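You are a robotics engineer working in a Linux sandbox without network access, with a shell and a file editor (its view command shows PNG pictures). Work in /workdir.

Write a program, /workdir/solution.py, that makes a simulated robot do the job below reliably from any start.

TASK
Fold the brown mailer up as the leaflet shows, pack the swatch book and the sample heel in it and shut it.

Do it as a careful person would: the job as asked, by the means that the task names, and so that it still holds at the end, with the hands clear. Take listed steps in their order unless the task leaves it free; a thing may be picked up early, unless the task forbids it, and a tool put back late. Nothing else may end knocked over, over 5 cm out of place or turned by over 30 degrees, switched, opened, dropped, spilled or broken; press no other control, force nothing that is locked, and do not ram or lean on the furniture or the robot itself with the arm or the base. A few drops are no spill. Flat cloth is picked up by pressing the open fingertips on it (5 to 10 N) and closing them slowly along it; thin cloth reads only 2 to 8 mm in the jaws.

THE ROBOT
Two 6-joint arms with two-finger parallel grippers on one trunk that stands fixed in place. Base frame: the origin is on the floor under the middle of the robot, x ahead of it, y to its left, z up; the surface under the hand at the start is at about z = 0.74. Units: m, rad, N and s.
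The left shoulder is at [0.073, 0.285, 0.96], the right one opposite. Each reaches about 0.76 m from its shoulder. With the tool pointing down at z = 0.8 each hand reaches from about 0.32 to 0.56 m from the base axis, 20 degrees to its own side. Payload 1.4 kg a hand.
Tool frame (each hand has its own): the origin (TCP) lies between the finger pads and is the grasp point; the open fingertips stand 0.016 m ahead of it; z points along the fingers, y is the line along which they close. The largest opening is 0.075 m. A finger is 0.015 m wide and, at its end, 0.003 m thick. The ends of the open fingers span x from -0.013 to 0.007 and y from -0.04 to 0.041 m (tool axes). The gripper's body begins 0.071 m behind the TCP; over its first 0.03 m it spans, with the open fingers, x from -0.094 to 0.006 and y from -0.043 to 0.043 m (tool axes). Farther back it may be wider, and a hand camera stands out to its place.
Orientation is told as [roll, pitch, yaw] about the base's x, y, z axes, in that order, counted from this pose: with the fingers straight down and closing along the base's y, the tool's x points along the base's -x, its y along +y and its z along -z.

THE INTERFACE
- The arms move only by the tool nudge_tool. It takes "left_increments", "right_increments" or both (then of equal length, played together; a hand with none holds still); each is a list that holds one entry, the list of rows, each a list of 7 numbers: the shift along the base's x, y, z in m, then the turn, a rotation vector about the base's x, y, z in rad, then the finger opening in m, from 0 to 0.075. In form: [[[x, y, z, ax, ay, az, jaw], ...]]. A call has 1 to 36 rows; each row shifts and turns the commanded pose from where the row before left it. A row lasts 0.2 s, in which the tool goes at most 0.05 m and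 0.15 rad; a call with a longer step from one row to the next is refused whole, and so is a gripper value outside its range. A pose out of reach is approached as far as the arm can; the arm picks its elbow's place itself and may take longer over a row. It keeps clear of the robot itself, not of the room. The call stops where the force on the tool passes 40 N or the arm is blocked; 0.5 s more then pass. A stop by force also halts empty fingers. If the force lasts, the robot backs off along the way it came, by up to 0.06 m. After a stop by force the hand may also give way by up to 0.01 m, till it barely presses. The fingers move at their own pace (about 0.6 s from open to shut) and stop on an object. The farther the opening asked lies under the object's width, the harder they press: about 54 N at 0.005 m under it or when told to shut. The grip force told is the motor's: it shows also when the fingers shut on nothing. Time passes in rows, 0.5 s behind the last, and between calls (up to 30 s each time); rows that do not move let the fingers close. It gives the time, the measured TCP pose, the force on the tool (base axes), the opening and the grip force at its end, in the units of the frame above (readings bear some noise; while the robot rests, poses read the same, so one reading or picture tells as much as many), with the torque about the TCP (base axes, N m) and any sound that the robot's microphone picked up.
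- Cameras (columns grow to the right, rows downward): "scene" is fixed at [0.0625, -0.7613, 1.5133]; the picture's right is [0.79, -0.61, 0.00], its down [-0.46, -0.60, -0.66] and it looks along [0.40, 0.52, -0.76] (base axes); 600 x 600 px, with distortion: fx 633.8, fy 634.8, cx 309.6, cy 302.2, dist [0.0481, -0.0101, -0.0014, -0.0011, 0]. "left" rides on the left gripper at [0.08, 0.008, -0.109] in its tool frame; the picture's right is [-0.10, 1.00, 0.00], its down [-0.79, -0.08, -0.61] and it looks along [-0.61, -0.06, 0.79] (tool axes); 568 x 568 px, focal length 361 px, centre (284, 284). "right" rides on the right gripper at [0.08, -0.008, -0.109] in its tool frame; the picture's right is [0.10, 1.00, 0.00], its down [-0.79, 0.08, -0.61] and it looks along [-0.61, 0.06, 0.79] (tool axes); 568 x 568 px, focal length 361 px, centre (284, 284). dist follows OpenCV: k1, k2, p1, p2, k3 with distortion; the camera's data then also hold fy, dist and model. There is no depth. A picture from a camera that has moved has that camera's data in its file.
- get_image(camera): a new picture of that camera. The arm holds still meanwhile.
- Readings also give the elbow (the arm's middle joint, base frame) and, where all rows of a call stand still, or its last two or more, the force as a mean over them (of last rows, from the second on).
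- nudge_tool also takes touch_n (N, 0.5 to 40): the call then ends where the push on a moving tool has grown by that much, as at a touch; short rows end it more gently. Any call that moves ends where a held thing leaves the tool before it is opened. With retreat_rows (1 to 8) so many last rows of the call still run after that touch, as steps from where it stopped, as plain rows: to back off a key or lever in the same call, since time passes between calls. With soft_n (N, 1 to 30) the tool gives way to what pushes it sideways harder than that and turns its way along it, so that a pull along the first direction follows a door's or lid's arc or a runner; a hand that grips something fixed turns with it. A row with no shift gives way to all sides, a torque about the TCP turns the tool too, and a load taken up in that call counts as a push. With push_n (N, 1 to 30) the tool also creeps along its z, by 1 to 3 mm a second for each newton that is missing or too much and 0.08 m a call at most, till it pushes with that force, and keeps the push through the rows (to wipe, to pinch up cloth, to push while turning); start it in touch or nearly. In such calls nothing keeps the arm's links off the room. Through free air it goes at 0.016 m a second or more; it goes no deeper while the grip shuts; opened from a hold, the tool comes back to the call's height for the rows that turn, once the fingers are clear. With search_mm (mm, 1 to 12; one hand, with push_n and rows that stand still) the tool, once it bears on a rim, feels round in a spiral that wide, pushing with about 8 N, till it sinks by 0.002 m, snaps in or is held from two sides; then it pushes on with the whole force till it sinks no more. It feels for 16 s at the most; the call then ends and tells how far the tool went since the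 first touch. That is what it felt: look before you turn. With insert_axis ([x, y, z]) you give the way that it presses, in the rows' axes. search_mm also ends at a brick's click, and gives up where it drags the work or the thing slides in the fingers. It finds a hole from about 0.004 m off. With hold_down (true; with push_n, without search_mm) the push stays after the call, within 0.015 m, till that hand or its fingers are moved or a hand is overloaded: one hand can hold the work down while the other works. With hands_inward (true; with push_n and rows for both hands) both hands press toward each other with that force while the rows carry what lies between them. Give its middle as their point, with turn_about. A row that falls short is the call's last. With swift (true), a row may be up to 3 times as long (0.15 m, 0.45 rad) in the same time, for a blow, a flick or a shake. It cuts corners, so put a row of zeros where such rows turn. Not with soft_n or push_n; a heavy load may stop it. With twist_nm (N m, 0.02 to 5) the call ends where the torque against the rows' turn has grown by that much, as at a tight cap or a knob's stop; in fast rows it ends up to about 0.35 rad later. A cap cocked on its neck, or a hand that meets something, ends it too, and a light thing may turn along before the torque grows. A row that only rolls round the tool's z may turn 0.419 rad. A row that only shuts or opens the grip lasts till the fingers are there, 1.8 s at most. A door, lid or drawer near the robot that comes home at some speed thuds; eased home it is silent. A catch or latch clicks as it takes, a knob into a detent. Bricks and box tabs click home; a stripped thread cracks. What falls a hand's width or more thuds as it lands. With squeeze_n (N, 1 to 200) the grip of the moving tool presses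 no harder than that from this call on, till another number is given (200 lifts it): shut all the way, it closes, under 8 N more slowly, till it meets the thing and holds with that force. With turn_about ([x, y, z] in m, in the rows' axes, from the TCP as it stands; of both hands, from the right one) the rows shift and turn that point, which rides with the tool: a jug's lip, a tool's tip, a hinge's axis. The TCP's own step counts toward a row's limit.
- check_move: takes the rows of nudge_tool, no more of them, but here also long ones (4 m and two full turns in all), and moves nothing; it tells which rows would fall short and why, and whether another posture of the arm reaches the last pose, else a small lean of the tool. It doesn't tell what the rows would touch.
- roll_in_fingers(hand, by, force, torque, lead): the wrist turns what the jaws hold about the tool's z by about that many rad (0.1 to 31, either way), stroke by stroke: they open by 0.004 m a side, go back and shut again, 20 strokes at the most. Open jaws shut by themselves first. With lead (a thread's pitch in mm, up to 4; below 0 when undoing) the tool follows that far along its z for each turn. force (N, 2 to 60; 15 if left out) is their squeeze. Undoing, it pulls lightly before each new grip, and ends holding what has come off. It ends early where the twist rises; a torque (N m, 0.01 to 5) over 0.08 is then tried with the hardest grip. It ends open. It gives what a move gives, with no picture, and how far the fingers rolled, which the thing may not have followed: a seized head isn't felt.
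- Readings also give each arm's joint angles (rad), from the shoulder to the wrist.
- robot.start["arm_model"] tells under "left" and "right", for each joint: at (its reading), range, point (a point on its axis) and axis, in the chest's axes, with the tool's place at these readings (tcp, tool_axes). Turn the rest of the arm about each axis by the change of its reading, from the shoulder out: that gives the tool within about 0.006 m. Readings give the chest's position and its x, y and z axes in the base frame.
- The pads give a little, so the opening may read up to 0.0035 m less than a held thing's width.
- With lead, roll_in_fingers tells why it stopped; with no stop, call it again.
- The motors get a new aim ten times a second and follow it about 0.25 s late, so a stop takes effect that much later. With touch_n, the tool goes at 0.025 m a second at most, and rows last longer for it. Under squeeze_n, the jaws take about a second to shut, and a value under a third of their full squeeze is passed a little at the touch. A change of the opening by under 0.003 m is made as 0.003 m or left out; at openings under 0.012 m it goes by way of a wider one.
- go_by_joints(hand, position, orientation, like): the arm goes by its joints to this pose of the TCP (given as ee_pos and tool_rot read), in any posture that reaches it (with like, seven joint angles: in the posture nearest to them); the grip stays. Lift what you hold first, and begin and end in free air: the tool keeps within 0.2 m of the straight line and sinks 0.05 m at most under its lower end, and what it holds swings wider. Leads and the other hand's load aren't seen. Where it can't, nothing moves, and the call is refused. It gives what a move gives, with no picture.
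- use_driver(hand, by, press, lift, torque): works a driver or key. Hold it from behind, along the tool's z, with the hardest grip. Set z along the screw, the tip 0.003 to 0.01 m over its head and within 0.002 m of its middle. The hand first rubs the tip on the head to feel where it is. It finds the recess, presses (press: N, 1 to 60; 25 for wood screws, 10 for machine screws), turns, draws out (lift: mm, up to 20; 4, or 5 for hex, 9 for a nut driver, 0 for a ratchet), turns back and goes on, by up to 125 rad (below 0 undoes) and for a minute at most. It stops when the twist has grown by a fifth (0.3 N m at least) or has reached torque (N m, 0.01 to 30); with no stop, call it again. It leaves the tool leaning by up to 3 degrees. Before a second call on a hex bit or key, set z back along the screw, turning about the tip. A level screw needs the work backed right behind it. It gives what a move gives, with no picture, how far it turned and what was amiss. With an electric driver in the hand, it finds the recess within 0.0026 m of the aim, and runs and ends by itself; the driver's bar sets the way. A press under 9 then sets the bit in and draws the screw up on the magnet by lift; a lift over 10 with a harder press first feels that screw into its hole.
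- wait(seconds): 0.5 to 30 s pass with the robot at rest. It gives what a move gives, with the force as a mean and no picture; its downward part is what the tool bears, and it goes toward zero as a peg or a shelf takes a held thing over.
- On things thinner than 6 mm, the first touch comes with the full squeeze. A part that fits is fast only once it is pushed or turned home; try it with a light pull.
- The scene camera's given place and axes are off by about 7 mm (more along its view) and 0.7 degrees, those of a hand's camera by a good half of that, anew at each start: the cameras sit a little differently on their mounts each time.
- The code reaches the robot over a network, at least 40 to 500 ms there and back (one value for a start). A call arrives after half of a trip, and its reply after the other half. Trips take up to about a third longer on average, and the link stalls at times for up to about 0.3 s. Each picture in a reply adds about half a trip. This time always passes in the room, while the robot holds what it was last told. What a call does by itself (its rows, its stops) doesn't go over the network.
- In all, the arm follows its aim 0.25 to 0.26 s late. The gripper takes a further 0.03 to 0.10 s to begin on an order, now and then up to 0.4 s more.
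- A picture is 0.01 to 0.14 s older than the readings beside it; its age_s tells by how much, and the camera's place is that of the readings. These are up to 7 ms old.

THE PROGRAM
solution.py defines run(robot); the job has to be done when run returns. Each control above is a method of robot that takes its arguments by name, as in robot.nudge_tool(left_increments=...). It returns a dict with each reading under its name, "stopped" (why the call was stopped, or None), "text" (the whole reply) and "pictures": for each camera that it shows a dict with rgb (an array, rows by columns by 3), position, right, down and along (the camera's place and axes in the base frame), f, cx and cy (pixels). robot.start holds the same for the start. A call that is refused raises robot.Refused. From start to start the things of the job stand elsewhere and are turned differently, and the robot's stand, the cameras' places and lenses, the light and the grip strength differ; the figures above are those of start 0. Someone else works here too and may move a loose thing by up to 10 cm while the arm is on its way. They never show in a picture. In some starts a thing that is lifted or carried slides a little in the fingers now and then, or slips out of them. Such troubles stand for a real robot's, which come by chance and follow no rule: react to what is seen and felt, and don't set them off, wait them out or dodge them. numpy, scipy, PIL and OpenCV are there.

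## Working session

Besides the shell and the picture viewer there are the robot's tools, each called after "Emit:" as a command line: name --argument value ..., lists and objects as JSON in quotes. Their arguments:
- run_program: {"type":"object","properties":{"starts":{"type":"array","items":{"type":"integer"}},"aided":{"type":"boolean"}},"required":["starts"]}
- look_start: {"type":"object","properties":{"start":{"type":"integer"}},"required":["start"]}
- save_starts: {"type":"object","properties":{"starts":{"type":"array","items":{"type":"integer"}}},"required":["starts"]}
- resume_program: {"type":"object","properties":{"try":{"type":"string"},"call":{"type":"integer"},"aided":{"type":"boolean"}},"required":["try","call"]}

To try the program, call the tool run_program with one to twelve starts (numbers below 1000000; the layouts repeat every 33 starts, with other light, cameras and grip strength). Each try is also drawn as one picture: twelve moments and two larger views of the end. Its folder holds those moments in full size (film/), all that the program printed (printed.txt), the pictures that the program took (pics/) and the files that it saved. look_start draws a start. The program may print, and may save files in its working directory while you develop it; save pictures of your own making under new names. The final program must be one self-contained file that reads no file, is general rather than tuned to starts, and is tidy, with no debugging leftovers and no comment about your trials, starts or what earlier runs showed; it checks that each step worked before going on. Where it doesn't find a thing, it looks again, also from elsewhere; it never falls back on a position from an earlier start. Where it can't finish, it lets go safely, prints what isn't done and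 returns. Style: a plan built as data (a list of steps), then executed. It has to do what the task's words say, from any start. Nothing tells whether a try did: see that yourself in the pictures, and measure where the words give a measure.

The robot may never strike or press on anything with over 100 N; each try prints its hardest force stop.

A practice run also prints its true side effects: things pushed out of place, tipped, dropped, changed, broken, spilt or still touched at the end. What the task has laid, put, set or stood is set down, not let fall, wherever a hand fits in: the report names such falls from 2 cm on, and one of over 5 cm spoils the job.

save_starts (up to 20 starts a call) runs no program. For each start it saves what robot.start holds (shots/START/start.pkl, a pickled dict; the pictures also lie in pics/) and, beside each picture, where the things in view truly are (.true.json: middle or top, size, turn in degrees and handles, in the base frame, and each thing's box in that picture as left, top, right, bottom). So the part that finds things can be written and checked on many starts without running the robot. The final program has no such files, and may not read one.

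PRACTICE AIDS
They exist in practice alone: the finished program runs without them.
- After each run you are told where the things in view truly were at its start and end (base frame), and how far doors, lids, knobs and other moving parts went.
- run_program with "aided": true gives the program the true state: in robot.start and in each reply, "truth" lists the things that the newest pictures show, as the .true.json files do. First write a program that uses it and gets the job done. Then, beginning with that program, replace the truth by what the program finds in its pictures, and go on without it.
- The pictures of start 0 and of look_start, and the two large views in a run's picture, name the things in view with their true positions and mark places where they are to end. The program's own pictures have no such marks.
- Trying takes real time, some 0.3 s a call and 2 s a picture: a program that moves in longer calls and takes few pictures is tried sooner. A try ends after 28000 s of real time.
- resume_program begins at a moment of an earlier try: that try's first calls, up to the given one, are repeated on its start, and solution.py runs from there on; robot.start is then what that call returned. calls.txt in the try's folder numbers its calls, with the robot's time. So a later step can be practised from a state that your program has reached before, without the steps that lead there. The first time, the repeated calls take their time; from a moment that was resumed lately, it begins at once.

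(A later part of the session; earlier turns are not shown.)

```bash
cd /workdir; cat src/p1.py src/p2.py
```

```text
"""Folds the brown mailer, packs the swatch book and the sample heel in it and shuts it.

Lengths are in mm and forces in N. Places are in the robot's base frame, but with z = 0 on the
table top. Joint angles are in rad, all other angles in degrees. The plan is at the end.
"""
import re
from collections import namedtuple
from contextlib import suppress
from copy import copy
from itertools import product

import cv2
import numpy as np
from scipy.optimize import least_squares
from scipy.spatial import cKDTree
from scipy.spatial.transform import Rotation

# ------------------------------------------------------------------------------------ geometry

X, Y, Z = np.eye(3)
ZERO = np.zeros(3)
TABLE_HEIGHT = 740.0


def sin(angle):
    return np.sin(np.radians(angle))


def cos(angle):
    return np.cos(np.radians(angle))


def unit(vector):
    return np.asarray(vector, float) / np.linalg.norm(vector)


def rotation(vector):
    return cv2.Rodrigues(np.array(vector, float))[0]


def rotation_vector(matrix):
    return Rotation.from_matrix(matrix).as_rotvec()


def heading(yaw):
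    return rotation(np.radians(yaw) * Z)


def from_robot(position):
    return 1000 * np.asarray(position, float) - TABLE_HEIGHT * Z


def tool_axes(pointing, camera_side):
    z = unit(pointing)
    y = unit(np.cross(z, camera_side))
    return np.column_stack([np.cross(y, z), y, z])


def placed(points, pose):
    """Points of a thing that lies on the table at pose = (x, y, yaw)."""
    return np.asarray(points) @ heading(pose[2]).T + (pose[0], pose[1], 0)


def grid(*values):
    return np.stack(np.meshgrid(*values, indexing="ij"), -1).astype(float)


def blend(value, table):
    """Interpolates the rows of a table by its first column."""
    first, *others = np.transpose(table)
    return [np.interp(value, first, column) for column in others]


# ---------------------------------------------------------------------------------------- arms

class Trouble(Exception):
    """A step can't go on as planned."""


# A posture, the extra joint travel that makes the soft arm push there, and the finger opening.
Key = namedtuple("Key", "joints push jaw")


class Arm:
    """One arm: its kinematics, its calibration, its last reading and its last command."""

    AXES = (Z, Y, Y, Y, X, Z)
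    LINKS = ((20, 0, 0), (0, 0, 264), (-60, 0, 245), (0, 0, 74), (0, 0, 0), (44, 0, 182.3))
    RANGE = np.array([(-2.5, -1.53, 0.04, -1.53, -1.53, -2.05), (2.5, 2.05, 3.05, 1.53, 1.53, 2.05)])
    STIFFNESS = 1000 * np.array([80, 75, 80, 11, 11, 10])
    TIP_AHEAD = 16.0

    def __init__(self, name, start):
        self.name = name
        self.side = 1 if name == "left" else -1
        self.base = from_robot((0.06, 0.3 * self.side, 0.96))
        self.set_errors(np.zeros(15))
        self.read(start)
        self.aim = Key(None, 0, min(self.gap, 75.0))
        self.slacken()
        self.watching = False
        eye, axes = camera_pose(start["pictures"][name])
        tip, tool = self.reading
        self.mount = tool.T @ (eye - tip), tool.T @ axes

    def set_errors(self, errors):
        self.joint_error, self.base_error, self.mount_shift, self.mount_turn = np.split(errors, (6, 9, 12))

    def read(self, reply):
        tool = Rotation.from_euler("xyz", reply[self.name + "_tool_rot"]).as_matrix() * (-1, 1, -1)
        self.reading = from_robot(reply[self.name + "_ee_pos"]) + self.TIP_AHEAD * tool[:, 2], tool
        self.gap = 1000 * reply[self.name + "_finger_gap"]

    def slacken(self):
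        """Takes the place where the arm is as its command."""
        self.command, self.aim = self.reading, Key(self.inverse(*self.reading), 0, self.aim.jaw)

    def aim_at(self, key):
        """Takes a key as the command; gives the TCP's shift, its turn and the jaw's way."""
        (old_tip, old_tool), old_jaw = self.command, self.aim.jaw
        self.command = tip, tool = self.chain(np.clip(key.joints + key.push, *self.RANGE))[:2]
        self.aim, self.watching = key._replace(jaw=np.clip(key.jaw, 0, 75)), False
        shift = tip - old_tip - self.TIP_AHEAD * (tool - old_tool)[:, 2]
        return shift, rotation_vector(tool @ old_tool.T), (old_jaw, self.aim.jaw)

    def chain(self, joints):
        """The fingertip, the tool's axes and each joint's point and axis, without calibration."""
        point, tool, hinges = self.base, np.eye(3), []
        for axis, link, angle in zip(self.AXES, self.LINKS, joints):
            hinges.append((point, tool @ axis))
            tool = tool @ rotation(angle * axis)
            point = point + tool @ link
        return point, tool, hinges

    def inverse(self, tip, tool):
        wrist = tip - tool @ self.LINKS[5] - self.base
        swing = np.arctan2(wrist[1], wrist[0])
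        pitch, lean, roll = Rotation.from_matrix(rotation(-swing * Z) @ tool).as_euler("YXZ")
        pitch %= 2 * np.pi
        out = np.hypot(*wrist[:2]) - self.LINKS[0][0] - self.LINKS[3][2] * np.sin(pitch)
        up = wrist[2] - self.LINKS[3][2] * np.cos(pitch)
        upper, fore = np.linalg.norm(self.LINKS[1:3], axis=1)
        bend = np.arccos(np.clip((out**2 + up**2 - upper**2 - fore**2) / (2 * upper * fore), -1, 0.995))
        shoulder = np.arctan2(out, up) - np.arctan2(fore * np.sin(bend), upper + fore * np.cos(bend))
        elbow = bend - np.arctan2(self.LINKS[2][0], self.LINKS[2][2])
        return np.array([swing, shoulder, elbow, pitch - shoulder - elbow, lean, roll])

    def true_pose(self, reading):
        tip, tool, _ = self.chain(self.inverse(*reading) + self.joint_error)
        return tip + self.base_error, tool

    def true_camera(self, eye, axes):
        offset, turn = self.mount
        tool = axes @ turn.T
        tip, tool = self.true_pose((eye - tool @ offset, tool))
        return tip + tool @ (offset + self.mount_shift), tool @ rotation(self.mount_turn) @ turn

    def key(self, tip, tool, jaw=0.0, loads=()):
        """The key that truly puts the fingertip there while it exerts the (point, force) loads."""
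        joints = self.inverse(tip - self.base_error, tool)
        torques = [sum(np.cross(at - self.base_error - point, force) @ axis for at, force in loads)
                   for point, axis in self.chain(joints)[2]]
        return Key(joints - self.joint_error, np.array(torques) / self.STIFFNESS, jaw)

    def backed(self, key, distance):
        """The unloaded key so far behind another, along the fingers."""
        tip, tool, _ = self.chain(key.joints)
        return Key(self.inverse(tip - distance * tool[:, 2], tool), 0, key.jaw)

    def leeway(self, key):
        """How far the joints stay from the ends of their ranges."""
        return min(np.min(key.joints - self.RANGE[0]), np.min(self.RANGE[1] - key.joints))

    def view_key(self, eye, target, camera_side):
        """The key from which the hand's camera looks at a target."""
        offset, turn = self.mount
        tool = tool_axes(np.subtract(target, eye), camera_side) @ tool_axes(turn[:, 2], X).T
        return self.key(eye - tool @ offset, tool)


class Body:
    """Moves the two arms through lists of keys."""

    def __init__(self, robot):
        self.robot = robot
        self.arms = {name: Arm(name, robot.start) for name in ("left", "right")}
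        self.heard = ""

    def listen(self, reply):
        for arm in self.arms.values():
            arm.read(reply)
        self.heard += str(reply.get("heard") or "")

    def wait(self, seconds):
        self.listen(self.robot.wait(seconds=seconds))

    def move(self, paths, step=12, hold=1, **options):
        """Goes in straight lines, by at most step mm a row, then stands still for hold rows.

        The robot stops, and both arms go slack, whenever card slides from between two fingers.
        The move is then taken up again where it was.
        """
        holding = {arm: [arm.aim] for arm in self.arms.values() if np.any(arm.aim.push)}
        for _ in range(8):
            rows, stages = self.rows(paths, step, hold)
            stop, row = self.send(rows, options)
            if not stop:
                if max(np.linalg.norm(arm.chain(arm.aim.joints)[0] - arm.reading[0]) for arm in paths) < 32:
                    return
                raise Trouble("something holds a hand back")
            for arm in self.arms.values() if "now the measured" in stop else paths:
                arm.slacken()
            if "left the tool" not in stop:
                break
            paths = {arm: keys[stages[row]:] or keys[-1:] for arm, keys in {**holding, **paths}.items()}
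        raise Trouble(stop)

    @staticmethod
    def rows(paths, step, hold):
        """The rows for each arm, and the index of the key that each row leads to."""
        rows, stages = {arm: [] for arm in paths}, []
        for stage in range(max(map(len, paths.values()))):
            legs = [arm.aim_at(keys[min(stage, len(keys) - 1)]) for arm, keys in paths.items()]
            count = 1 + int(max(max(np.linalg.norm(shift) / step, np.linalg.norm(turn) / 0.14)
                                for shift, turn, _ in legs))
            stages += [stage] * count
            for arm, (shift, turn, jaws) in zip(paths, legs):
                rows[arm] += [np.r_[shift / count / 1000, turn / count, jaw / 1000].tolist()
                              for jaw in np.linspace(*jaws, count + 1)[1:]]
        for arm in paths:
            rows[arm] += [[0.0] * 6 + rows[arm][-1][6:]] * hold
        return rows, stages + stages[-1:] * hold

    @staticmethod
    def allows(self, arm, key):
        """Whether an arm would get to a key while it keeps clear of the robot."""
        shift, turn, _ = copy(arm).aim_at(key)
        row = np.r_[shift / 1000, turn, key.jaw / 1000].tolist()
        return arm.leeway(key) > 0.1 and "every row" in self.robot.check_move(**{arm.name + "_increments": [[row]]})["text"]

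    def send(self, rows, options):
        """Gives why the robot stopped short, if it did, and in which row."""
        for first in range(0, max(map(len, rows.values())), 36):
            increments = {arm.name + "_increments": [rows[arm][first:first + 36]] for arm in rows}
            try:
                reply = self.robot.nudge_tool(**increments, **options)
            except self.robot.Refused as refusal:
                return str(refusal), first
            self.listen(reply)
            if reply["stopped"]:
                row = re.search(r"row (\d+)", reply["stopped"])
                return reply["stopped"], first + int(row[1]) - 1 if row else first
            if "short by" in reply["text"]:
                return "the arm can't get there", first
        return None, None

    def swing(self, paths, hold=0):
        """Goes through free air, turning the joints evenly from key to key."""
        fine = {}
        for arm, keys in paths.items():
            joints, jaw, fine[arm] = arm.inverse(*arm.command), arm.aim.jaw, []
            for key in keys:
                count = 1 + int(np.abs(key.joints - joints).max() / 0.12)
                fine[arm] += [Key(joints + (key.joints - joints) * part, 0, jaw + (key.jaw - jaw) * part)
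                              for part in np.linspace(0, 1, count + 1)[1:]]
                joints, jaw = key.joints, key.jaw
        self.move(fine, step=45, hold=hold)


# -------------------------------------------------------------------------------------- mailer

# The flat blank, seen from the middle of its base: u runs toward the lid, v to the left.
Panel = namedtuple("Panel", "parent hinge axis corners")
CARD = 3.0


def blank_panels():
    def panel(parent, hinge, axis, outline):
        corners = np.array([[(u, v, z) for u, v in outline] for z in (0, CARD)], float)
        return Panel(parent, np.array([*hinge, CARD / 2]), axis, corners)

    def both_sides(half):
        return half + [(u, -v) for u, v in reversed(half)]

    def both_ends(half):
        return half + [(-u, v) for u, v in reversed(half)]

    panels = {
        "base": panel(None, (0, 0), ZERO, both_sides([(-64, 103.5), (64, 103.5)])),
        "front": panel("base", (-64, 0), Y, both_sides([(-127, 99.4), (-64, 99.4)])),
        "back": panel("base", (64, 0), -Y, both_sides([(64, 99.4), (127.4, 99.4)])),
        "lid": panel("back", (127.4, 0), -Y, both_sides([(127.4, 92.6), (251.5, 92.6)])),
        "flap": panel("lid", (251.5, 0), -Y, both_sides([(251.5, 87.5), (290.2, 87.5), (301.4, 81.2), (307.6, 70)])),
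    }
    ear = [(67.5, 99.4), (125, 99.4), (122.6, 134.4), (108.9, 159.7), (71, 159.7), (67.5, 156.5)]
    wing = [(127.5, 92.6), (244.4, 92.6), (225.5, 145.9), (181.7, 145.9), (161.6, 134.4), (144.7, 121.5), (135.1, 110)]
    inner = [(61.3, 173.1), (58.5, 233.7), (46.9, 233.7), (43.8, 236.5), (23.4, 236.5), (20.3, 233.7)]
    for side, sign in (("left_", 1), ("right_", -1)):
        for name, parent, outline in (
                ("front_ear", "front", [(-u, v) for u, v in ear]),
                ("back_ear", "back", ear),
                ("outer", "base", both_ends([(65.5, 103.5), (65.5, 166.6)])),
                ("top", side + "outer", both_ends([(61.5, 166.6), (61.3, 173.1)])),
                ("inner", side + "top", both_ends(inner)),
                ("wing", "lid", wing)):
            outline = [(u, sign * v) for u, v in outline]
            panels[side + name] = panel(parent, outline[0], sign * X, outline)
    return panels


def outline_samples(corners):
    """Points along the edges of both faces of a panel, each with a close neighbour."""
    pairs = []
    for start, end in zip(corners.reshape(-1, 3), np.roll(corners, -1, 1).reshape(-1, 3)):
        length = np.linalg.norm(end - start)
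        pairs.append(start + (end - start) * (np.arange(1, length, 2)[:, None, None] + [[0], [0.1]]) / length)
    return np.concatenate(pairs)


def hangs_on(name, crease):
    return name == crease or (name is not None and hangs_on(PANELS[name].parent, crease))


PANELS = blank_panels()
FIRST_CORNERS = np.cumsum([0] + [panel.corners.size // 3 for panel in PANELS.values()])
SAMPLES = {name: outline_samples(panel.corners) for name, panel in PANELS.items()}
MOVED_BY = np.repeat([[hangs_on(name, crease) for crease in PANELS] for name in PANELS],
                     [len(points) for points in SAMPLES.values()], 0)


def panel_frames(pose, angles):
    """For each panel the turn and shift that take it from the flat blank to where it is."""
    frames = {None: (heading(pose[2]), placed(ZERO, pose))}
    for name, panel in PANELS.items():
        turn, shift = frames[panel.parent]
        fold = rotation(np.radians(angles.get(name, 0)) * panel.axis)
        frames[name] = turn @ fold, turn @ (panel.hinge - fold @ panel.hinge) + shift
    del frames[None]
    return frames


def panel_corners(pose, angles):
    return np.concatenate([PANELS[name].corners.reshape(-1, 3) @ turn.T + shift
                           for name, (turn, shift) in panel_frames(pose, angles).items()])


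def by_panel(corners):
    return [corners[first:last] for first, last in zip(FIRST_CORNERS, FIRST_CORNERS[1:])]


# -------------------------------------------------------------------------------------- vision

def camera_pose(picture):
    axes = np.column_stack([picture["right"], picture["down"], picture["along"]])
    return from_robot(picture["position"]), Rotation.from_matrix(axes).as_matrix()


def pixels(image, points):
    column, row = np.clip(np.rint(points), 0, np.subtract(image.shape[1::-1], 1)).astype(int).T
    return image[row, column]


class View:
    """A picture sorted by colour, with the outline of the card against the green table."""

    def __init__(self, picture):
        self.as_read = self.eye, self.axes = camera_pose(picture)
        self.focal = np.array([picture["f"], picture.get("fy", picture["f"])])
        self.centre = np.array([picture["cx"], picture["cy"]]) - 0.5
        rgb = np.asarray(picture["rgb"], np.float32)
        if picture.get("dist") is not None:
            lens = np.vstack([np.column_stack([np.diag(self.focal), self.centre]), Z])
            rgb = cv2.undistort(rgb, lens, np.asarray(picture["dist"], float))
        red, green, blue = np.log(cv2.GaussianBlur(rgb, (0, 0), 1.0) + 4).transpose(2, 0, 1)
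        redness, yellowness, light = red - green, green - blue, green - 5.0
        table = (redness < -0.12) & (yellowness > 0.06)
        if table.sum() > 2000:
            redness += -0.27 - np.median(redness[table])
            yellowness += 0.17 - np.median(yellowness[table])
            light -= np.median(light[table])
        self.colours = {
            "table": (redness < -0.14) & (yellowness > 0.07),
            "card": (redness > 0.03) & (yellowness > 0.13) & (yellowness < 0.6),
            "orange": (redness > 0.15) & (yellowness >= 0.6),
            "white": (np.abs(redness + 0.01) < 0.1) & (yellowness < 0.15) & (light > 0.1),
        }
        both = np.dstack([self.colours["card"], self.colours["table"]]).astype(np.uint8)
        self.evidence = cv2.erode(both, np.ones((4, 4), np.uint8))[::3, ::3].copy()
        self.outline, self.normals = self.card_outline(redness + 0.06)

    def card_outline(self, level):
        inside = (level > 0).astype(np.uint8)
        rim = inside > cv2.erode(inside, cv2.getStructuringElement(cv2.MORPH_CROSS, (3, 3)))
        points = np.argwhere(rim)[::2, ::-1].astype(float)
        slope = np.dstack(np.gradient(level)[::-1])
        normals = -pixels(cv2.GaussianBlur(slope, (0, 0), 1.2), points)
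        normals /= np.linalg.norm(normals, axis=1, keepdims=True) + 1e-9
        good = np.all([pixels(self.colours[colour], points + offset * normals)
                       for colour, offset in (("card", -4), ("card", -2), ("table", 3), ("table", 4.5))], 0)
        fall = np.maximum(-(pixels(slope, points) * normals).sum(1), 0.02)
        points += normals * (np.minimum(pixels(level, points) / fall, 1) + 0.26)[:, None]
        return points[good], normals[good]

    def project(self, points):
        local = (points - self.eye) @ self.axes
        return local[..., :2] / np.maximum(local[..., 2:], 10) * self.focal + self.centre

    def on_level(self, points, height):
        """Where the lines of sight through these pixels pass that height."""
        rays = np.c_[(points - self.centre) / self.focal, np.ones(len(points))] @ self.axes.T
        return self.eye + rays * (height - self.eye[2]) / np.minimum(rays[:, 2:], -0.01)

    def sees(self, colour, points):
        """Which points of a grid lie in front of that colour."""
        image = self.colours[colour].astype(np.uint8)
        return cv2.remap(image, self.project(points).astype(np.float32), None, cv2.INTER_NEAREST)

    def behind(self, corners):
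        """How much card and how much table show where panels with these corners would."""
        mask = np.zeros(self.evidence.shape[:2], np.uint8)
        for points in by_panel((self.project(corners) * 8 / 3).astype(np.int32)):
            cv2.fillConvexPoly(mask, cv2.convexHull(points), 1, cv2.LINE_8, 3)
        return np.multiply(cv2.mean(self.evidence, mask)[:2], cv2.countNonZero(mask))

    def match(self, corners, samples, reach):
        """Pairs seen outline points with samples on the model's silhouette."""
        mask = np.zeros(self.colours["card"].shape, np.uint8)
        for points in by_panel(np.rint(self.project(corners) * 8).astype(np.int32)):
            low, high = points.reshape(2, -1, 2)
            for face in (low, high, *np.stack([low, high, np.roll(high, 1, 0), np.roll(low, 1, 0)], 1)):
                cv2.fillPoly(mask, [face], 1, cv2.LINE_8, 3)
        points, neighbours = self.project(samples).transpose(1, 0, 2)
        normals = (neighbours - points)[:, ::-1] * (1, -1)
        normals /= np.linalg.norm(normals, axis=1, keepdims=True) + 1e-9
        outward = pixels(mask, points - 1.6 * normals).astype(int) - pixels(mask, points + 1.6 * normals)
        normals *= outward[:, None]
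        rim = np.flatnonzero(outward)
        tree = cKDTree(np.c_[points[rim], 1.5 * reach * normals[rim]])
        distance, nearest = tree.query(np.c_[self.outline, 1.5 * reach * self.normals], distance_upper_bound=reach)
        paired = rim[nearest[distance < reach]]
        return paired, normals[paired], ((points[paired] - self.outline[distance < reach]) * normals[paired]).sum(1)


def agreement(views, corners):
    card, table = sum(view.behind(corners) for view in views)
    return card - table


# bare is the share of the fitted mailer in whose place the views show table.
Fit = namedtuple("Fit", "pose angles information bare")


def fit_outline(views, pose, angles, spreads, reaches=(24, 16, 12, 8, 6, 5, 4, 4)):
    """Fits the mailer's pose, its creases and the cameras to the outlines that the views show.

    spreads tells how far off these may be: x, y, yaw, each panel's angle, then each camera's
    shift and turn. The views are corrected in place.
    """
    start = np.r_[pose, [angles.get(name, 0) for name in PANELS]]
    change, size = np.zeros(len(spreads)), len(start)
    for reach in reaches:
        frames, corners = panel_frames(pose, angles), panel_corners(pose, angles)
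        samples = np.concatenate([SAMPLES[name] @ turn.T + shift for name, (turn, shift) in frames.items()])
        hinges = [(placed(ZERO, pose), Z)] + [(turn @ PANELS[name].hinge + shift, turn @ PANELS[name].axis)
                                              for name, (turn, shift) in frames.items()]
        twists = np.radians([np.r_[np.cross(point, axis), axis] for point, axis in hinges])
        information = np.diag(np.power(spreads, -2.0))
        gradient = information @ change
        for index, view in enumerate(views):
            which, normals, misses = view.match(corners, samples, reach)
            points = samples[which, 0]
            local = (points - view.eye) @ view.axes
            across = normals * view.focal / local[:, 2:]
            pull = np.c_[across, -(across * local[:, :2]).sum(1) / local[:, 2]] @ view.axes.T
            slopes = np.zeros((len(which), len(spreads)))
            slopes[:, :size] = np.c_[pull[:, :2], np.c_[pull, np.cross(points, pull)] @ twists.T]
            slopes[:, 3:size] *= MOVED_BY[which]
            slopes[:, size + 6 * index:][:, :6] = -np.c_[pull, np.radians(np.cross(points - view.eye, pull))]
            weighted = slopes.T * 0.1 / ((reach / 6) ** 2 + misses**2)
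            information, gradient = information + weighted @ slopes, gradient + weighted @ misses
        update = -np.linalg.solve(information, gradient)
        change += update
        pose, angles = (start + change[:size])[:3], dict(zip(PANELS, (start + change[:size])[3:]))
        for view, (shift, turn) in zip(views, update[size:].reshape(-1, 2, 3)):
            view.eye, view.axes = view.eye + shift, rotation(np.radians(turn)) @ view.axes
    card, table = sum(view.behind(panel_corners(pose, angles)) for view in views)
    return Fit(pose, angles, information, (table + 1) / (card + table + 1))


def fit_mailer(views, pose, angles, unsure):
    """Fits the mailer near a pose; the unsure creases may be at any angle."""
    views, angles = [copy(view) for view in views], dict(angles)
    cameras = [1.5, 1.5, 1.5, 0.2, 0.2, 0.2] * len(views)
    if unsure:
        pose = fit_outline(views, pose, angles, np.r_[20, 20, 10, [1] * len(PANELS), cameras], (24, 16, 8)).pose
    for name, usual in [(name, angles[name]) for name in unsure] * 2:
        angles[name] = max(usual + np.arange(-120, 61, 10), key=lambda angle: agreement(
            views, panel_corners(pose, {**angles, name: angle})) - 0.7 * abs(angle - usual))
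    return fit_outline(views, pose, angles, np.r_[20, 20, 10, [6] * len(PANELS), cameras])


def search_pose(views, angles, pose, reach, turn):
    """The pose within reach and turn of a guess at which the mailer best covers the card seen."""
    shape = panel_corners(ZERO, angles)

    def score(candidate):
        return agreement(views, placed(shape, candidate))

    steps = np.array([40.0, 40.0, 20.0])
    best = pose + grid(*[np.arange(-span, span + 1, step) for span, step in zip((reach, reach, turn), steps)])
    for keep in (8, 4, 2, 1):
        best = sorted(np.unique(best.reshape(-1, 3), axis=0), key=score)[-keep:]
        steps /= 2
        best = np.array([candidate + steps * grid(*[(-1, 0, 1)] * 3) for candidate in best])
    return max(best.reshape(-1, 3), key=score)


class Thing(namedtuple("Thing", "name length width colour levels")):
    """A thing to pack; it has its colour between two levels."""

    def outline(self, margin):
        ring = np.array([(1, 1, 0), (0, 1, 0), (-1, 1, 0), (-1, -1, 0), (0, -1, 0), (1, -1, 0)])
        return ring * (self.length / 2 + margin, self.width / 2 + margin, 0)


BOOK = Thing("swatch book", 100, 44, "white", (16, 18))
HEEL = Thing("sample heel", 64, 56, "orange", (1, 18))


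def sightings(thing, views):
    """Poses (x, y, yaw of the long side) at which the views show a thing, the best view first."""
    found = []
    for view in views:
        ground = view.colours["table"] | view.colours["card"]
        mask = cv2.morphologyEx(view.colours[thing.colour].astype(np.uint8), cv2.MORPH_OPEN, np.ones((3, 3), np.uint8))
        for contour in cv2.findContours(mask, cv2.RETR_EXTERNAL, cv2.CHAIN_APPROX_NONE)[0]:
            hull = cv2.convexHull(contour)[:, 0]
            area, outline = cv2.intersectConvexConvex(
                *[view.on_level(hull, level)[:, :2].astype(np.float32) for level in thing.levels])
            if area < 1000 or cv2.contourArea(contour) < 0.8 * cv2.contourArea(hull):
                continue
            centre, size, yaw = cv2.minAreaRect(outline)
            misfit = abs(max(size) - thing.length) + abs(min(size) - thing.width)
            if misfit < 18 and pixels(ground, 1.4 * contour[:, 0] - 0.4 * hull.mean(0)).mean() > 0.5:
                slant = np.linalg.norm(view.eye[:2] - centre) / view.eye[2]
                found.append((misfit + 5 * slant, (*centre, (yaw + 90 * (size[0] > size[1])) % 180 - 90)))
    return [np.array(pose) for _, pose in sorted(found)]
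```

```bash
cd /workdir; cat src/p3.py src/p4.py src/p5.py
```

```text
# ------------------------------------------------------------------------------------- looking

CELL = 10
CELLS = grid(np.arange(0, 900, CELL), np.arange(-750, 750, CELL), [0])[:, :, 0]
FOOTPRINT = np.concatenate(list(SAMPLES.values()))[::10, 0]
ARM_SPREADS = np.r_[np.radians([1, 1, 1.5, 3, 3, 3]), [10] * 3, [4] * 3, np.radians([0.5] * 3)]


def locate_camera(view, pose):
    """Corrects a view by the flat blank; gives the weights that its shift and turn deserve."""
    spreads = np.r_[[1e-3] * (3 + len(PANELS)), [30] * 3, [6] * 3]
    fit = fit_outline([view], pose, {}, spreads, (50, 50, 40, 40, 30, 30, 20, 14, 10, 8, 6, 5, 4, 4))
    noise = np.diag(np.square([0.5] * 3 + [0.1] * 3))
    return np.linalg.inv(np.linalg.cholesky(np.linalg.inv(fit.information[-6:, -6:]) + noise))


def calibrate(shots, pose):
    """Fits each arm's errors to its views of the flat blank; gives the blank's pose and the misfits."""
    located = [(arm, view, locate_camera(view, pose)) for arm, views in shots.items() for view in views]

    def misses(values):
        for arm, errors in zip(shots, values[3:].reshape(len(shots), -1)):
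            arm.set_errors(errors * ARM_SPREADS)
        found = []
        for arm, view, weights in located:
            eye, axes = arm.true_camera(*view.as_read)
            seen = placed(view.eye - placed(ZERO, pose), pose * (1, 1, 0) + values[:3])
            turn = rotation_vector(axes @ (heading(values[2]) @ view.axes).T)
            found.append(weights @ np.r_[eye - seen, np.degrees(turn)])
        return np.array(found)

    values, trust = np.zeros(3 + len(ARM_SPREADS) * len(shots)), 1
    for _ in range(4):
        values = least_squares(lambda guess: np.r_[(trust * misses(guess)).ravel(), guess[3:]], values, max_nfev=4).x
        misfits = np.linalg.norm(misses(values), axis=1, keepdims=True)
        trust = 1 / np.hypot(1, misfits / 5)
    return pose + values[:3], misfits


class Job:
    """The body and what it has seen of the mailer, the things to pack and the table."""

    def __init__(self, robot):
        self.body = Body(robot)
        self.arms = self.body.arms
        self.scene_camera = camera_pose(robot.start["pictures"]["scene"])
        self.pose = None
        self.angles = dict.fromkeys(PANELS, 0.0)
        self.places = {}
        self.free = np.zeros(CELLS.shape[:2], bool)
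        self.hold = self.holder = None

    def hand(self, name, pose=None):
        return Hand(self.body, self.arms[name], self.pose if pose is None else pose)

    def view(self, camera):
        view = View(self.body.robot.get_image(camera=camera)["pictures"][camera])
        view.eye, view.axes = self.arms[camera].true_camera(*view.as_read) if camera in self.arms else self.scene_camera
        return view

    def view_from(self, arm, spin, eye, target):
        """A hand's view from a place on its own side, with its camera spun out from the robot's side."""
        key = arm.view_key(np.multiply(eye, (1, arm.side, 1)), target, (-cos(spin), arm.side * sin(spin), 0))
        self.body.swing({arm: [key]}, hold=1)
        return self.view(arm.name)

    def views(self):
        return [self.view(name) for name, arm in self.arms.items() if arm.watching] + [self.view("scene")]

    def note_free(self, views):
        for view in views:
            self.free |= view.sees("table", CELLS) > 0

    def note_covered(self, outline):
        """Counts the table under one of the job's own things as free."""
        mask = np.zeros(self.free.shape, np.uint8)
        cv2.fillPoly(mask, [np.rint((outline - CELLS[0, 0])[:, 1::-1] / CELL).astype(np.int32)], 1)
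        self.free |= cv2.dilate(mask, np.ones((3, 3), np.uint8)) > 0

    def blocked(self, points):
        """How many of these points are not over free table."""
        return np.sum(~pixels(self.free, (points - CELLS[0, 0])[:, 1::-1] / CELL))

    def look(self, expected=()):
        """Sees anew where the mailer is and how it is folded; gives how far it has moved."""
        views = self.views()
        angles = {**self.angles, **dict(expected)}
        fit = fit_mailer(views, self.pose, angles, expected)
        if fit.bare > 0.02:
            again = fit_mailer(views, search_pose(views, angles, self.pose, 120, 40), angles, expected)
            fit = min(fit, again, key=lambda candidate: candidate.bare)
        if fit.bare > 0.2:
            raise Trouble("the mailer doesn't look as it should")
        moved = apart(fit.pose, self.pose)
        self.pose, self.angles = fit.pose, fit.angles
        return moved


def apart(pose, other):
    """About how far the walls move between two poses of the mailer."""
    return np.linalg.norm(np.subtract(pose, other) * (1, 1, 2))


# --------------------------------------------------------------------------------------- hands

def attitude(slope, yaw=0, roll=0, tipped=0):
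    """The way the fingers point and the side their camera is on, in a Hand's axes.

    The fingers point inward, down by slope and toward the lid by yaw. The camera is on the
    robot's side, or rolled underneath from there. All that is then tipped toward the robot.
    """
    pointing = np.array([sin(yaw) * cos(slope), -cos(yaw) * cos(slope), -sin(slope)])
    level = np.array([-cos(yaw), -sin(yaw), 0])
    camera_side = level * cos(roll) + np.cross(pointing, level) * sin(roll)
    return np.array([pointing, camera_side]) @ rotation(np.radians(tipped) * Y)


def on_panel(panel, spot, **angles):
    """Where a spot of the flat blank is at these angles, and the way its panel folds there."""
    turn, shift = panel_frames(ZERO, angles)[panel]
    return turn @ spot + shift, turn[:, 2]


class Hand:
    """An arm at work on a thing, in that thing's axes u, w and z.

    w runs toward the arm's own side, so the mailer's near panels are always the left_ ones.
    """

    def __init__(self, body, arm, pose):
        self.body, self.arm, self.pose = body, arm, np.array(pose, float)
        self.origin, self.axes = placed(ZERO, pose), heading(pose[2]) * (1, arm.side, 1)

    def place(self, point):
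        return self.origin + self.axes @ point

    def key(self, tip, directions, force=ZERO, jaw=0, loads=None):
        loads = [(self.place(at), self.axes @ push) for at, push in loads or [(tip, force)]]
        return self.arm.key(self.place(tip), tool_axes(*directions @ self.axes.T), jaw, loads)

    def push(self, contact, directions, force=0):
        tip, way = contact
        return self.key(tip, directions, force * way)

    def span(self, loads, pointing, camera_side):
        """The key with one fingertip at each of two (point, force) loads."""
        (first, _), (second, _) = loads
        side = np.cross(second - first, pointing)
        directions = np.array([pointing, side * np.sign(side @ camera_side)])
        return self.key((first + second) / 2, directions, jaw=np.linalg.norm(second - first), loads=loads)

    def tip(self):
        return (self.arm.true_pose(self.arm.reading)[0] - self.origin) @ self.axes

    def move(self, *keys, **options):
        self.body.move({self.arm: keys}, **options)

    def swing(self, *keys):
        self.body.swing({self.arm: keys})

    def enter(self, key, distance=70):
        self.swing(self.arm.backed(key, distance))

    def leave(self, *keys, distance=70):
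        self.move(*keys, self.arm.backed(keys[-1], distance), step=20, hold=0)


def watch(job, *names):
    """Takes hands up and aside, to where their cameras see the mailer."""
    hands = [job.hand(name, ZERO) for name in names if not job.arms[name].watching]
    if hands:
        job.body.swing({hand.arm: [hand.key((390, 230, 235), attitude(80, 0, 90))] for hand in hands}, hold=1)
    for hand in hands:
        hand.arm.watching = True
        if np.linalg.norm(hand.arm.command[0] - hand.arm.reading[0]) > 8:
            hand.arm.slacken()


def approach(job, name, key_for, distance):
    """Brings a hand to short of a key on the mailer, and follows if the mailer is moved meanwhile."""
    for _ in range(4):
        hand = job.hand(name)
        hand.enter(key_for(hand), distance)
        if not any(arm.watching for arm in job.arms.values()) or job.look() < 10:
            return job.hand(name)
        watch(job, name)
    raise Trouble("the mailer doesn't stay where it is")


class Press(namedtuple("Press", "arm spot attitude force")):
    """Shut fingers that hold the card down on the table."""

    def key(self, hand, share=1.0, brace=0):
        return hand.key((*self.spot, CARD), attitude(*self.attitude), (0, -brace, -share * self.force))

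    def take(self, job):
        hand = approach(job, self.arm, lambda hand: self.key(hand, 0), 100)
        hand.move(hand.arm.backed(self.key(hand, 0), 28), step=30, hold=0)
        hand.move(*[self.key(hand, share) for share in (0, 0.5, 1)])
        return hand

    def release(self, hand):
        hand.leave(self.key(hand, 0.5), self.key(hand, 0), distance=100)


class Grip(namedtuple("Grip", "arm x angle height slope")):
    """Fingers that take the front wall, slide the mailer to x and hold it down there."""

    def key(self, hand, share=1.0, brace=0, angle=None, jaw=0):
        angle = angle or self.angle
        tip, _ = on_panel("front", (-64 - self.height, 54, CARD / 2), front=angle)
        return hand.key(tip, attitude(self.slope, 0, 90, 90 - angle), (0, -brace, -share * 20), jaw)

    def take(self, job):
        angle = np.clip(job.angles["front"], 65, 85)
        hand = approach(job, self.arm, lambda hand: self.key(hand, 0, angle=angle, jaw=55), 110)
        hand.move(self.key(hand, 0, angle=angle, jaw=55), step=15, hold=0)
        hand.move(self.key(hand, 0, angle=angle, jaw=20), self.key(hand, 0, angle=angle), hold=3, squeeze_n=200)
        hand = job.hand(self.arm, (self.x, 0, 0))
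        hand.move(self.key(hand, 0.05))
        hand.move(self.key(hand))
        return hand

    def release(self, hand):
        hand.move(self.key(hand, 0))
        hand.move(self.key(hand, 0, jaw=55), hold=2)
        hand.leave(self.key(hand, 0, angle=82, jaw=55), distance=110)


def change_hold(job, hold):
    if job.hold not in (None, hold):
        job.hold.release(job.holder)
        if not hold or hold.arm != job.hold.arm:
            watch(job, job.hold.arm)
        job.hold = None
    if job.hold != hold:
        job.holder, job.hold = hold.take(job), hold


def let_go(job):
    """Eases both hands off whatever they touch, from wherever they are, and takes them away."""
    for arm in sorted(job.arms.values(), key=lambda arm: job.hold is not None and arm.name == job.hold.arm):
        if not arm.watching:
            here = Key(arm.inverse(*arm.reading), 0, arm.aim.jaw)
            opened = here._replace(jaw=arm.gap + 20 * (arm.gap > 1))
            for key in (here, opened, arm.backed(opened, 70), arm.backed(opened, 140)):
                with suppress(Trouble):
                    job.body.move({arm: [key]}, step=15, hold=2, squeeze_n=200)
            with suppress(Trouble):
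                watch(job, arm.name)
    job.hold = None
# ---------------------------------------------------------------------------------- making room

# Each view is (spin of the camera, its place on the arm's own side).
BLANK_VIEWS = ((130, (380, 60, 330)), (120, (470, 310, 240)), (100, (280, 330, 310)), (90, (400, 150, 240)),
               (-20, (280, 260, 230)), (-50, (270, -50, 240)), (-60, (360, -40, 240)), (-70, (290, 40, 240)))
TABLE_VIEWS = (((0, (320, 200, 330)), (600, 150)), ((0, (240, 420, 310)), (440, 460)))


def stand_aside(job, *names):
    hands = [job.hand(name, ZERO) for name in names]
    job.body.swing({hand.arm: [hand.key((270, 450, 250), attitude(90))] for hand in hands}, hold=1)


def table_views(job, arm):
    return [job.view_from(arm, *view, (x, arm.side * y, 0)) for view, (x, y) in TABLE_VIEWS]


def survey(job):
    """Finds the flat blank, calibrates the arms and cameras on it and maps the table."""
    stand_aside(job, *job.arms)
    views = [job.view("scene")]
    watch(job, *job.arms)
    pose = search_pose(views + job.views(), {}, np.array([400.0, -60, 0]), 240, 180)
    stand_aside(job, "right")
    shots, others = {}, {}
    for name, arm in job.arms.items():
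        shots[arm] = [job.view_from(arm, *view, placed((60, 0, 0), pose)) for view in BLANK_VIEWS]
        others[arm] = table_views(job, arm)
        stand_aside(job, name)
    scene = job.view("scene")
    watch(job, *job.arms)
    job.pose, misfits = calibrate(shots, search_pose(sum(shots.values(), [])[::3], {}, pose, 120, 40))
    if np.sum(misfits > 8) > 2:
        raise Trouble("the views of the blank don't agree")
    locate_camera(scene, job.pose)
    job.scene_camera, views = (scene.eye, scene.axes), [scene]
    for arm in shots:
        for view in shots[arm] + others[arm]:
            view.eye, view.axes = arm.true_camera(*view.as_read)
            views.append(view)
    job.note_free(views)
    for outline in by_panel(panel_corners(job.pose, {})):
        job.note_covered(outline[:len(outline) // 2])
    for thing in (BOOK, HEEL):
        find(job, thing, views)


def find(job, thing, views):
    """Notes where a thing lies; where these views don't show it, the hands look over the table."""
    found = sightings(thing, views)
    for name, arm in job.arms.items():
        if not found:
            watch(job, *job.arms)
            found = sightings(thing, table_views(job, arm) + [job.view("scene")])
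            watch(job, name)
    if not found:
        raise Trouble(f"the {thing.name} is nowhere to be seen")
    job.places[thing] = found[0]
    job.note_covered(placed(thing.outline(5), found[0]))


WIDEST_GRASP = 66


def grasp(hand, height, jaw=0, lean=30, u=0):
    return hand.key((u, 0, 7 + height), attitude(90 - lean, 90, 90), jaw=jaw)


def best_grasp(job, thing, leans):
    """The hand, turned as the thing is, and the first of these leans with which it can be taken."""
    place = job.places[thing]
    turns = (0, 180) if thing.length > WIDEST_GRASP else (0, 90, 180, 270)
    hands = [job.hand("left" if place[1] > 0 else "right", place + (0, 0, turn)) for turn in turns]
    hands.sort(key=lambda hand: abs(grasp(hand, 0).joints[5]))
    for lean, hand in product(leans, hands):
        if all(job.body.allows(hand.arm, grasp(hand, height, 75, lean, -10)) for height in (0, 80)):
            return hand, lean
    return None


def pick_up(job, thing, leans):
    """Takes a thing by its sides and lifts it a little; gives the hand and its lean."""
    for _ in range(4):
        watch(job, *job.arms)
        place, choice = job.places[thing], best_grasp(job, thing, leans)
        if not choice:
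            raise Trouble(f"the {thing.name} is out of reach")
        hand, lean = choice
        hand.swing(grasp(hand, 80, 75, lean))
        hand.move(grasp(hand, 45, 75, lean), step=20)
        find(job, thing, [job.view(hand.arm.name)])
        shift = job.places[thing] - place
        if np.hypot(*shift[:2]) < 20 and not hand.arm.watching:
            hand = job.hand(hand.arm.name, hand.pose + (*shift[:2], (shift[2] + 45) % 90 - 45))
            hand.move(grasp(hand, 25, 75, lean), grasp(hand, 0, 75, lean))
            hand.move(grasp(hand, 0, 0, lean), hold=4, squeeze_n=25)
            hand.move(grasp(hand, 15, 0, lean))
            check_held(hand, thing)
            return hand, lean
    raise Trouble(f"the {thing.name} doesn't stay where it is")


def check_held(hand, thing):
    if not thing.width - 8 < hand.arm.gap < min(thing.length + 6, WIDEST_GRASP + 4):
        raise Trouble(f"the {thing.name} isn't in the fingers")


def open_a_little(hand, key):
    opened = key._replace(jaw=hand.arm.gap + 10)
    hand.move(opened, hold=3, squeeze_n=200)
    return opened


def out_of_the_way(job, thing):
    return abs(job.places[thing][1]) > 360


def set_aside(job, thing):
    hand, lean = pick_up(job, thing, (15, 0, 30, 45, -15))
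    side = hand.arm.side
    spots = grid(np.arange(390, 520, 20), side * np.arange(380, 540, 20), [side * 20]).reshape(-1, 3)
    spot = min(spots, key=lambda spot: np.hypot(spot[0] - 410, spot[1] - side * 430)
               + 100 * sum(job.blocked(placed(thing.outline(margin), spot)) for margin in (-20, 0, 20, 40)))
    hand = job.hand(hand.arm.name, spot)
    hand.move(grasp(hand, 15, 0, lean), step=25)
    check_held(hand, thing)
    hand.move(grasp(hand, 0, 0, lean), step=8, hold=2)
    hand.leave(open_a_little(hand, grasp(hand, 0, 0, lean)), distance=90)
    find(job, thing, [job.view(hand.arm.name)])
    watch(job, hand.arm.name)


def roomy_pose(job, wanted):
    """The pose nearest to the wanted one at which the table has room for what lies flat of the mailer."""
    flat = 1.05 * FOOTPRINT[FOOTPRINT[:, 0] < (400 if job.angles["back"] < 20 else 230)]

    def cost(pose):
        points = placed(flat, pose)
        return 10 * job.blocked(points[points[:, 0] > pose[0] - 105]) + np.hypot(*(pose - wanted)[:2] * (1, 2))

    return min(wanted + grid(np.arange(-70, 71, 10), np.arange(-40, 41, 20), [0]).reshape(-1, 3), key=cost)


def lies_at(job, wanted):
    return apart(job.pose, roomy_pose(job, wanted)) < 15


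def dragging(job, arm, start, way, part, height, force):
    """The key of a fingertip that drags the card, at a part of the way."""
    hand, ahead = job.hand(arm.name, start + part * way), job.hand(arm.name, start + (part + 0.01) * way)
    tip = np.array([0, 115, CARD + height])
    outward = (hand.place(tip) - arm.base) * (1, 1, 0)
    lean = np.interp(np.linalg.norm(outward), (420, 620), (0.35, 0.85))
    directions = np.array([lean * unit(outward) - Z, -outward]) @ hand.axes
    friction = 0.55 * (part > 0) * unit(ahead.place(tip) - hand.place(tip)) @ hand.axes
    return hand.key(tip, directions, force * (friction - Z))


def slide(job, wanted):
    """Slides and turns the mailer under two fingertips, a stretch at a time."""
    def keys(*stations):
        return {arm: [dragging(job, arm, start, way, *station) for station in stations] for arm in job.arms.values()}

    for _ in range(6):
        if lies_at(job, wanted):
            return
        turn = np.clip((wanted[2] - job.pose[2] + 180) % 360 - 180, -40, 40)
        start, way = np.r_[job.pose[:2], -turn / 2], roomy_pose(job, (*wanted[:2], job.pose[2] + turn)) - job.pose
        job.body.swing(keys((0, 90, 0), (0, 25, 0)))
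        job.body.move(keys((0, 0, 0), (0, 0, 12)))
        job.body.move(keys(*[(part, 0, 12) for part in np.linspace(0.01, 1.1, 5)]))
        job.body.move(keys((1.1, 0, 0), (1.1, 90, 0)), step=20, hold=0)
        watch(job, *job.arms)
        job.pose = job.pose + way
        job.look()
```

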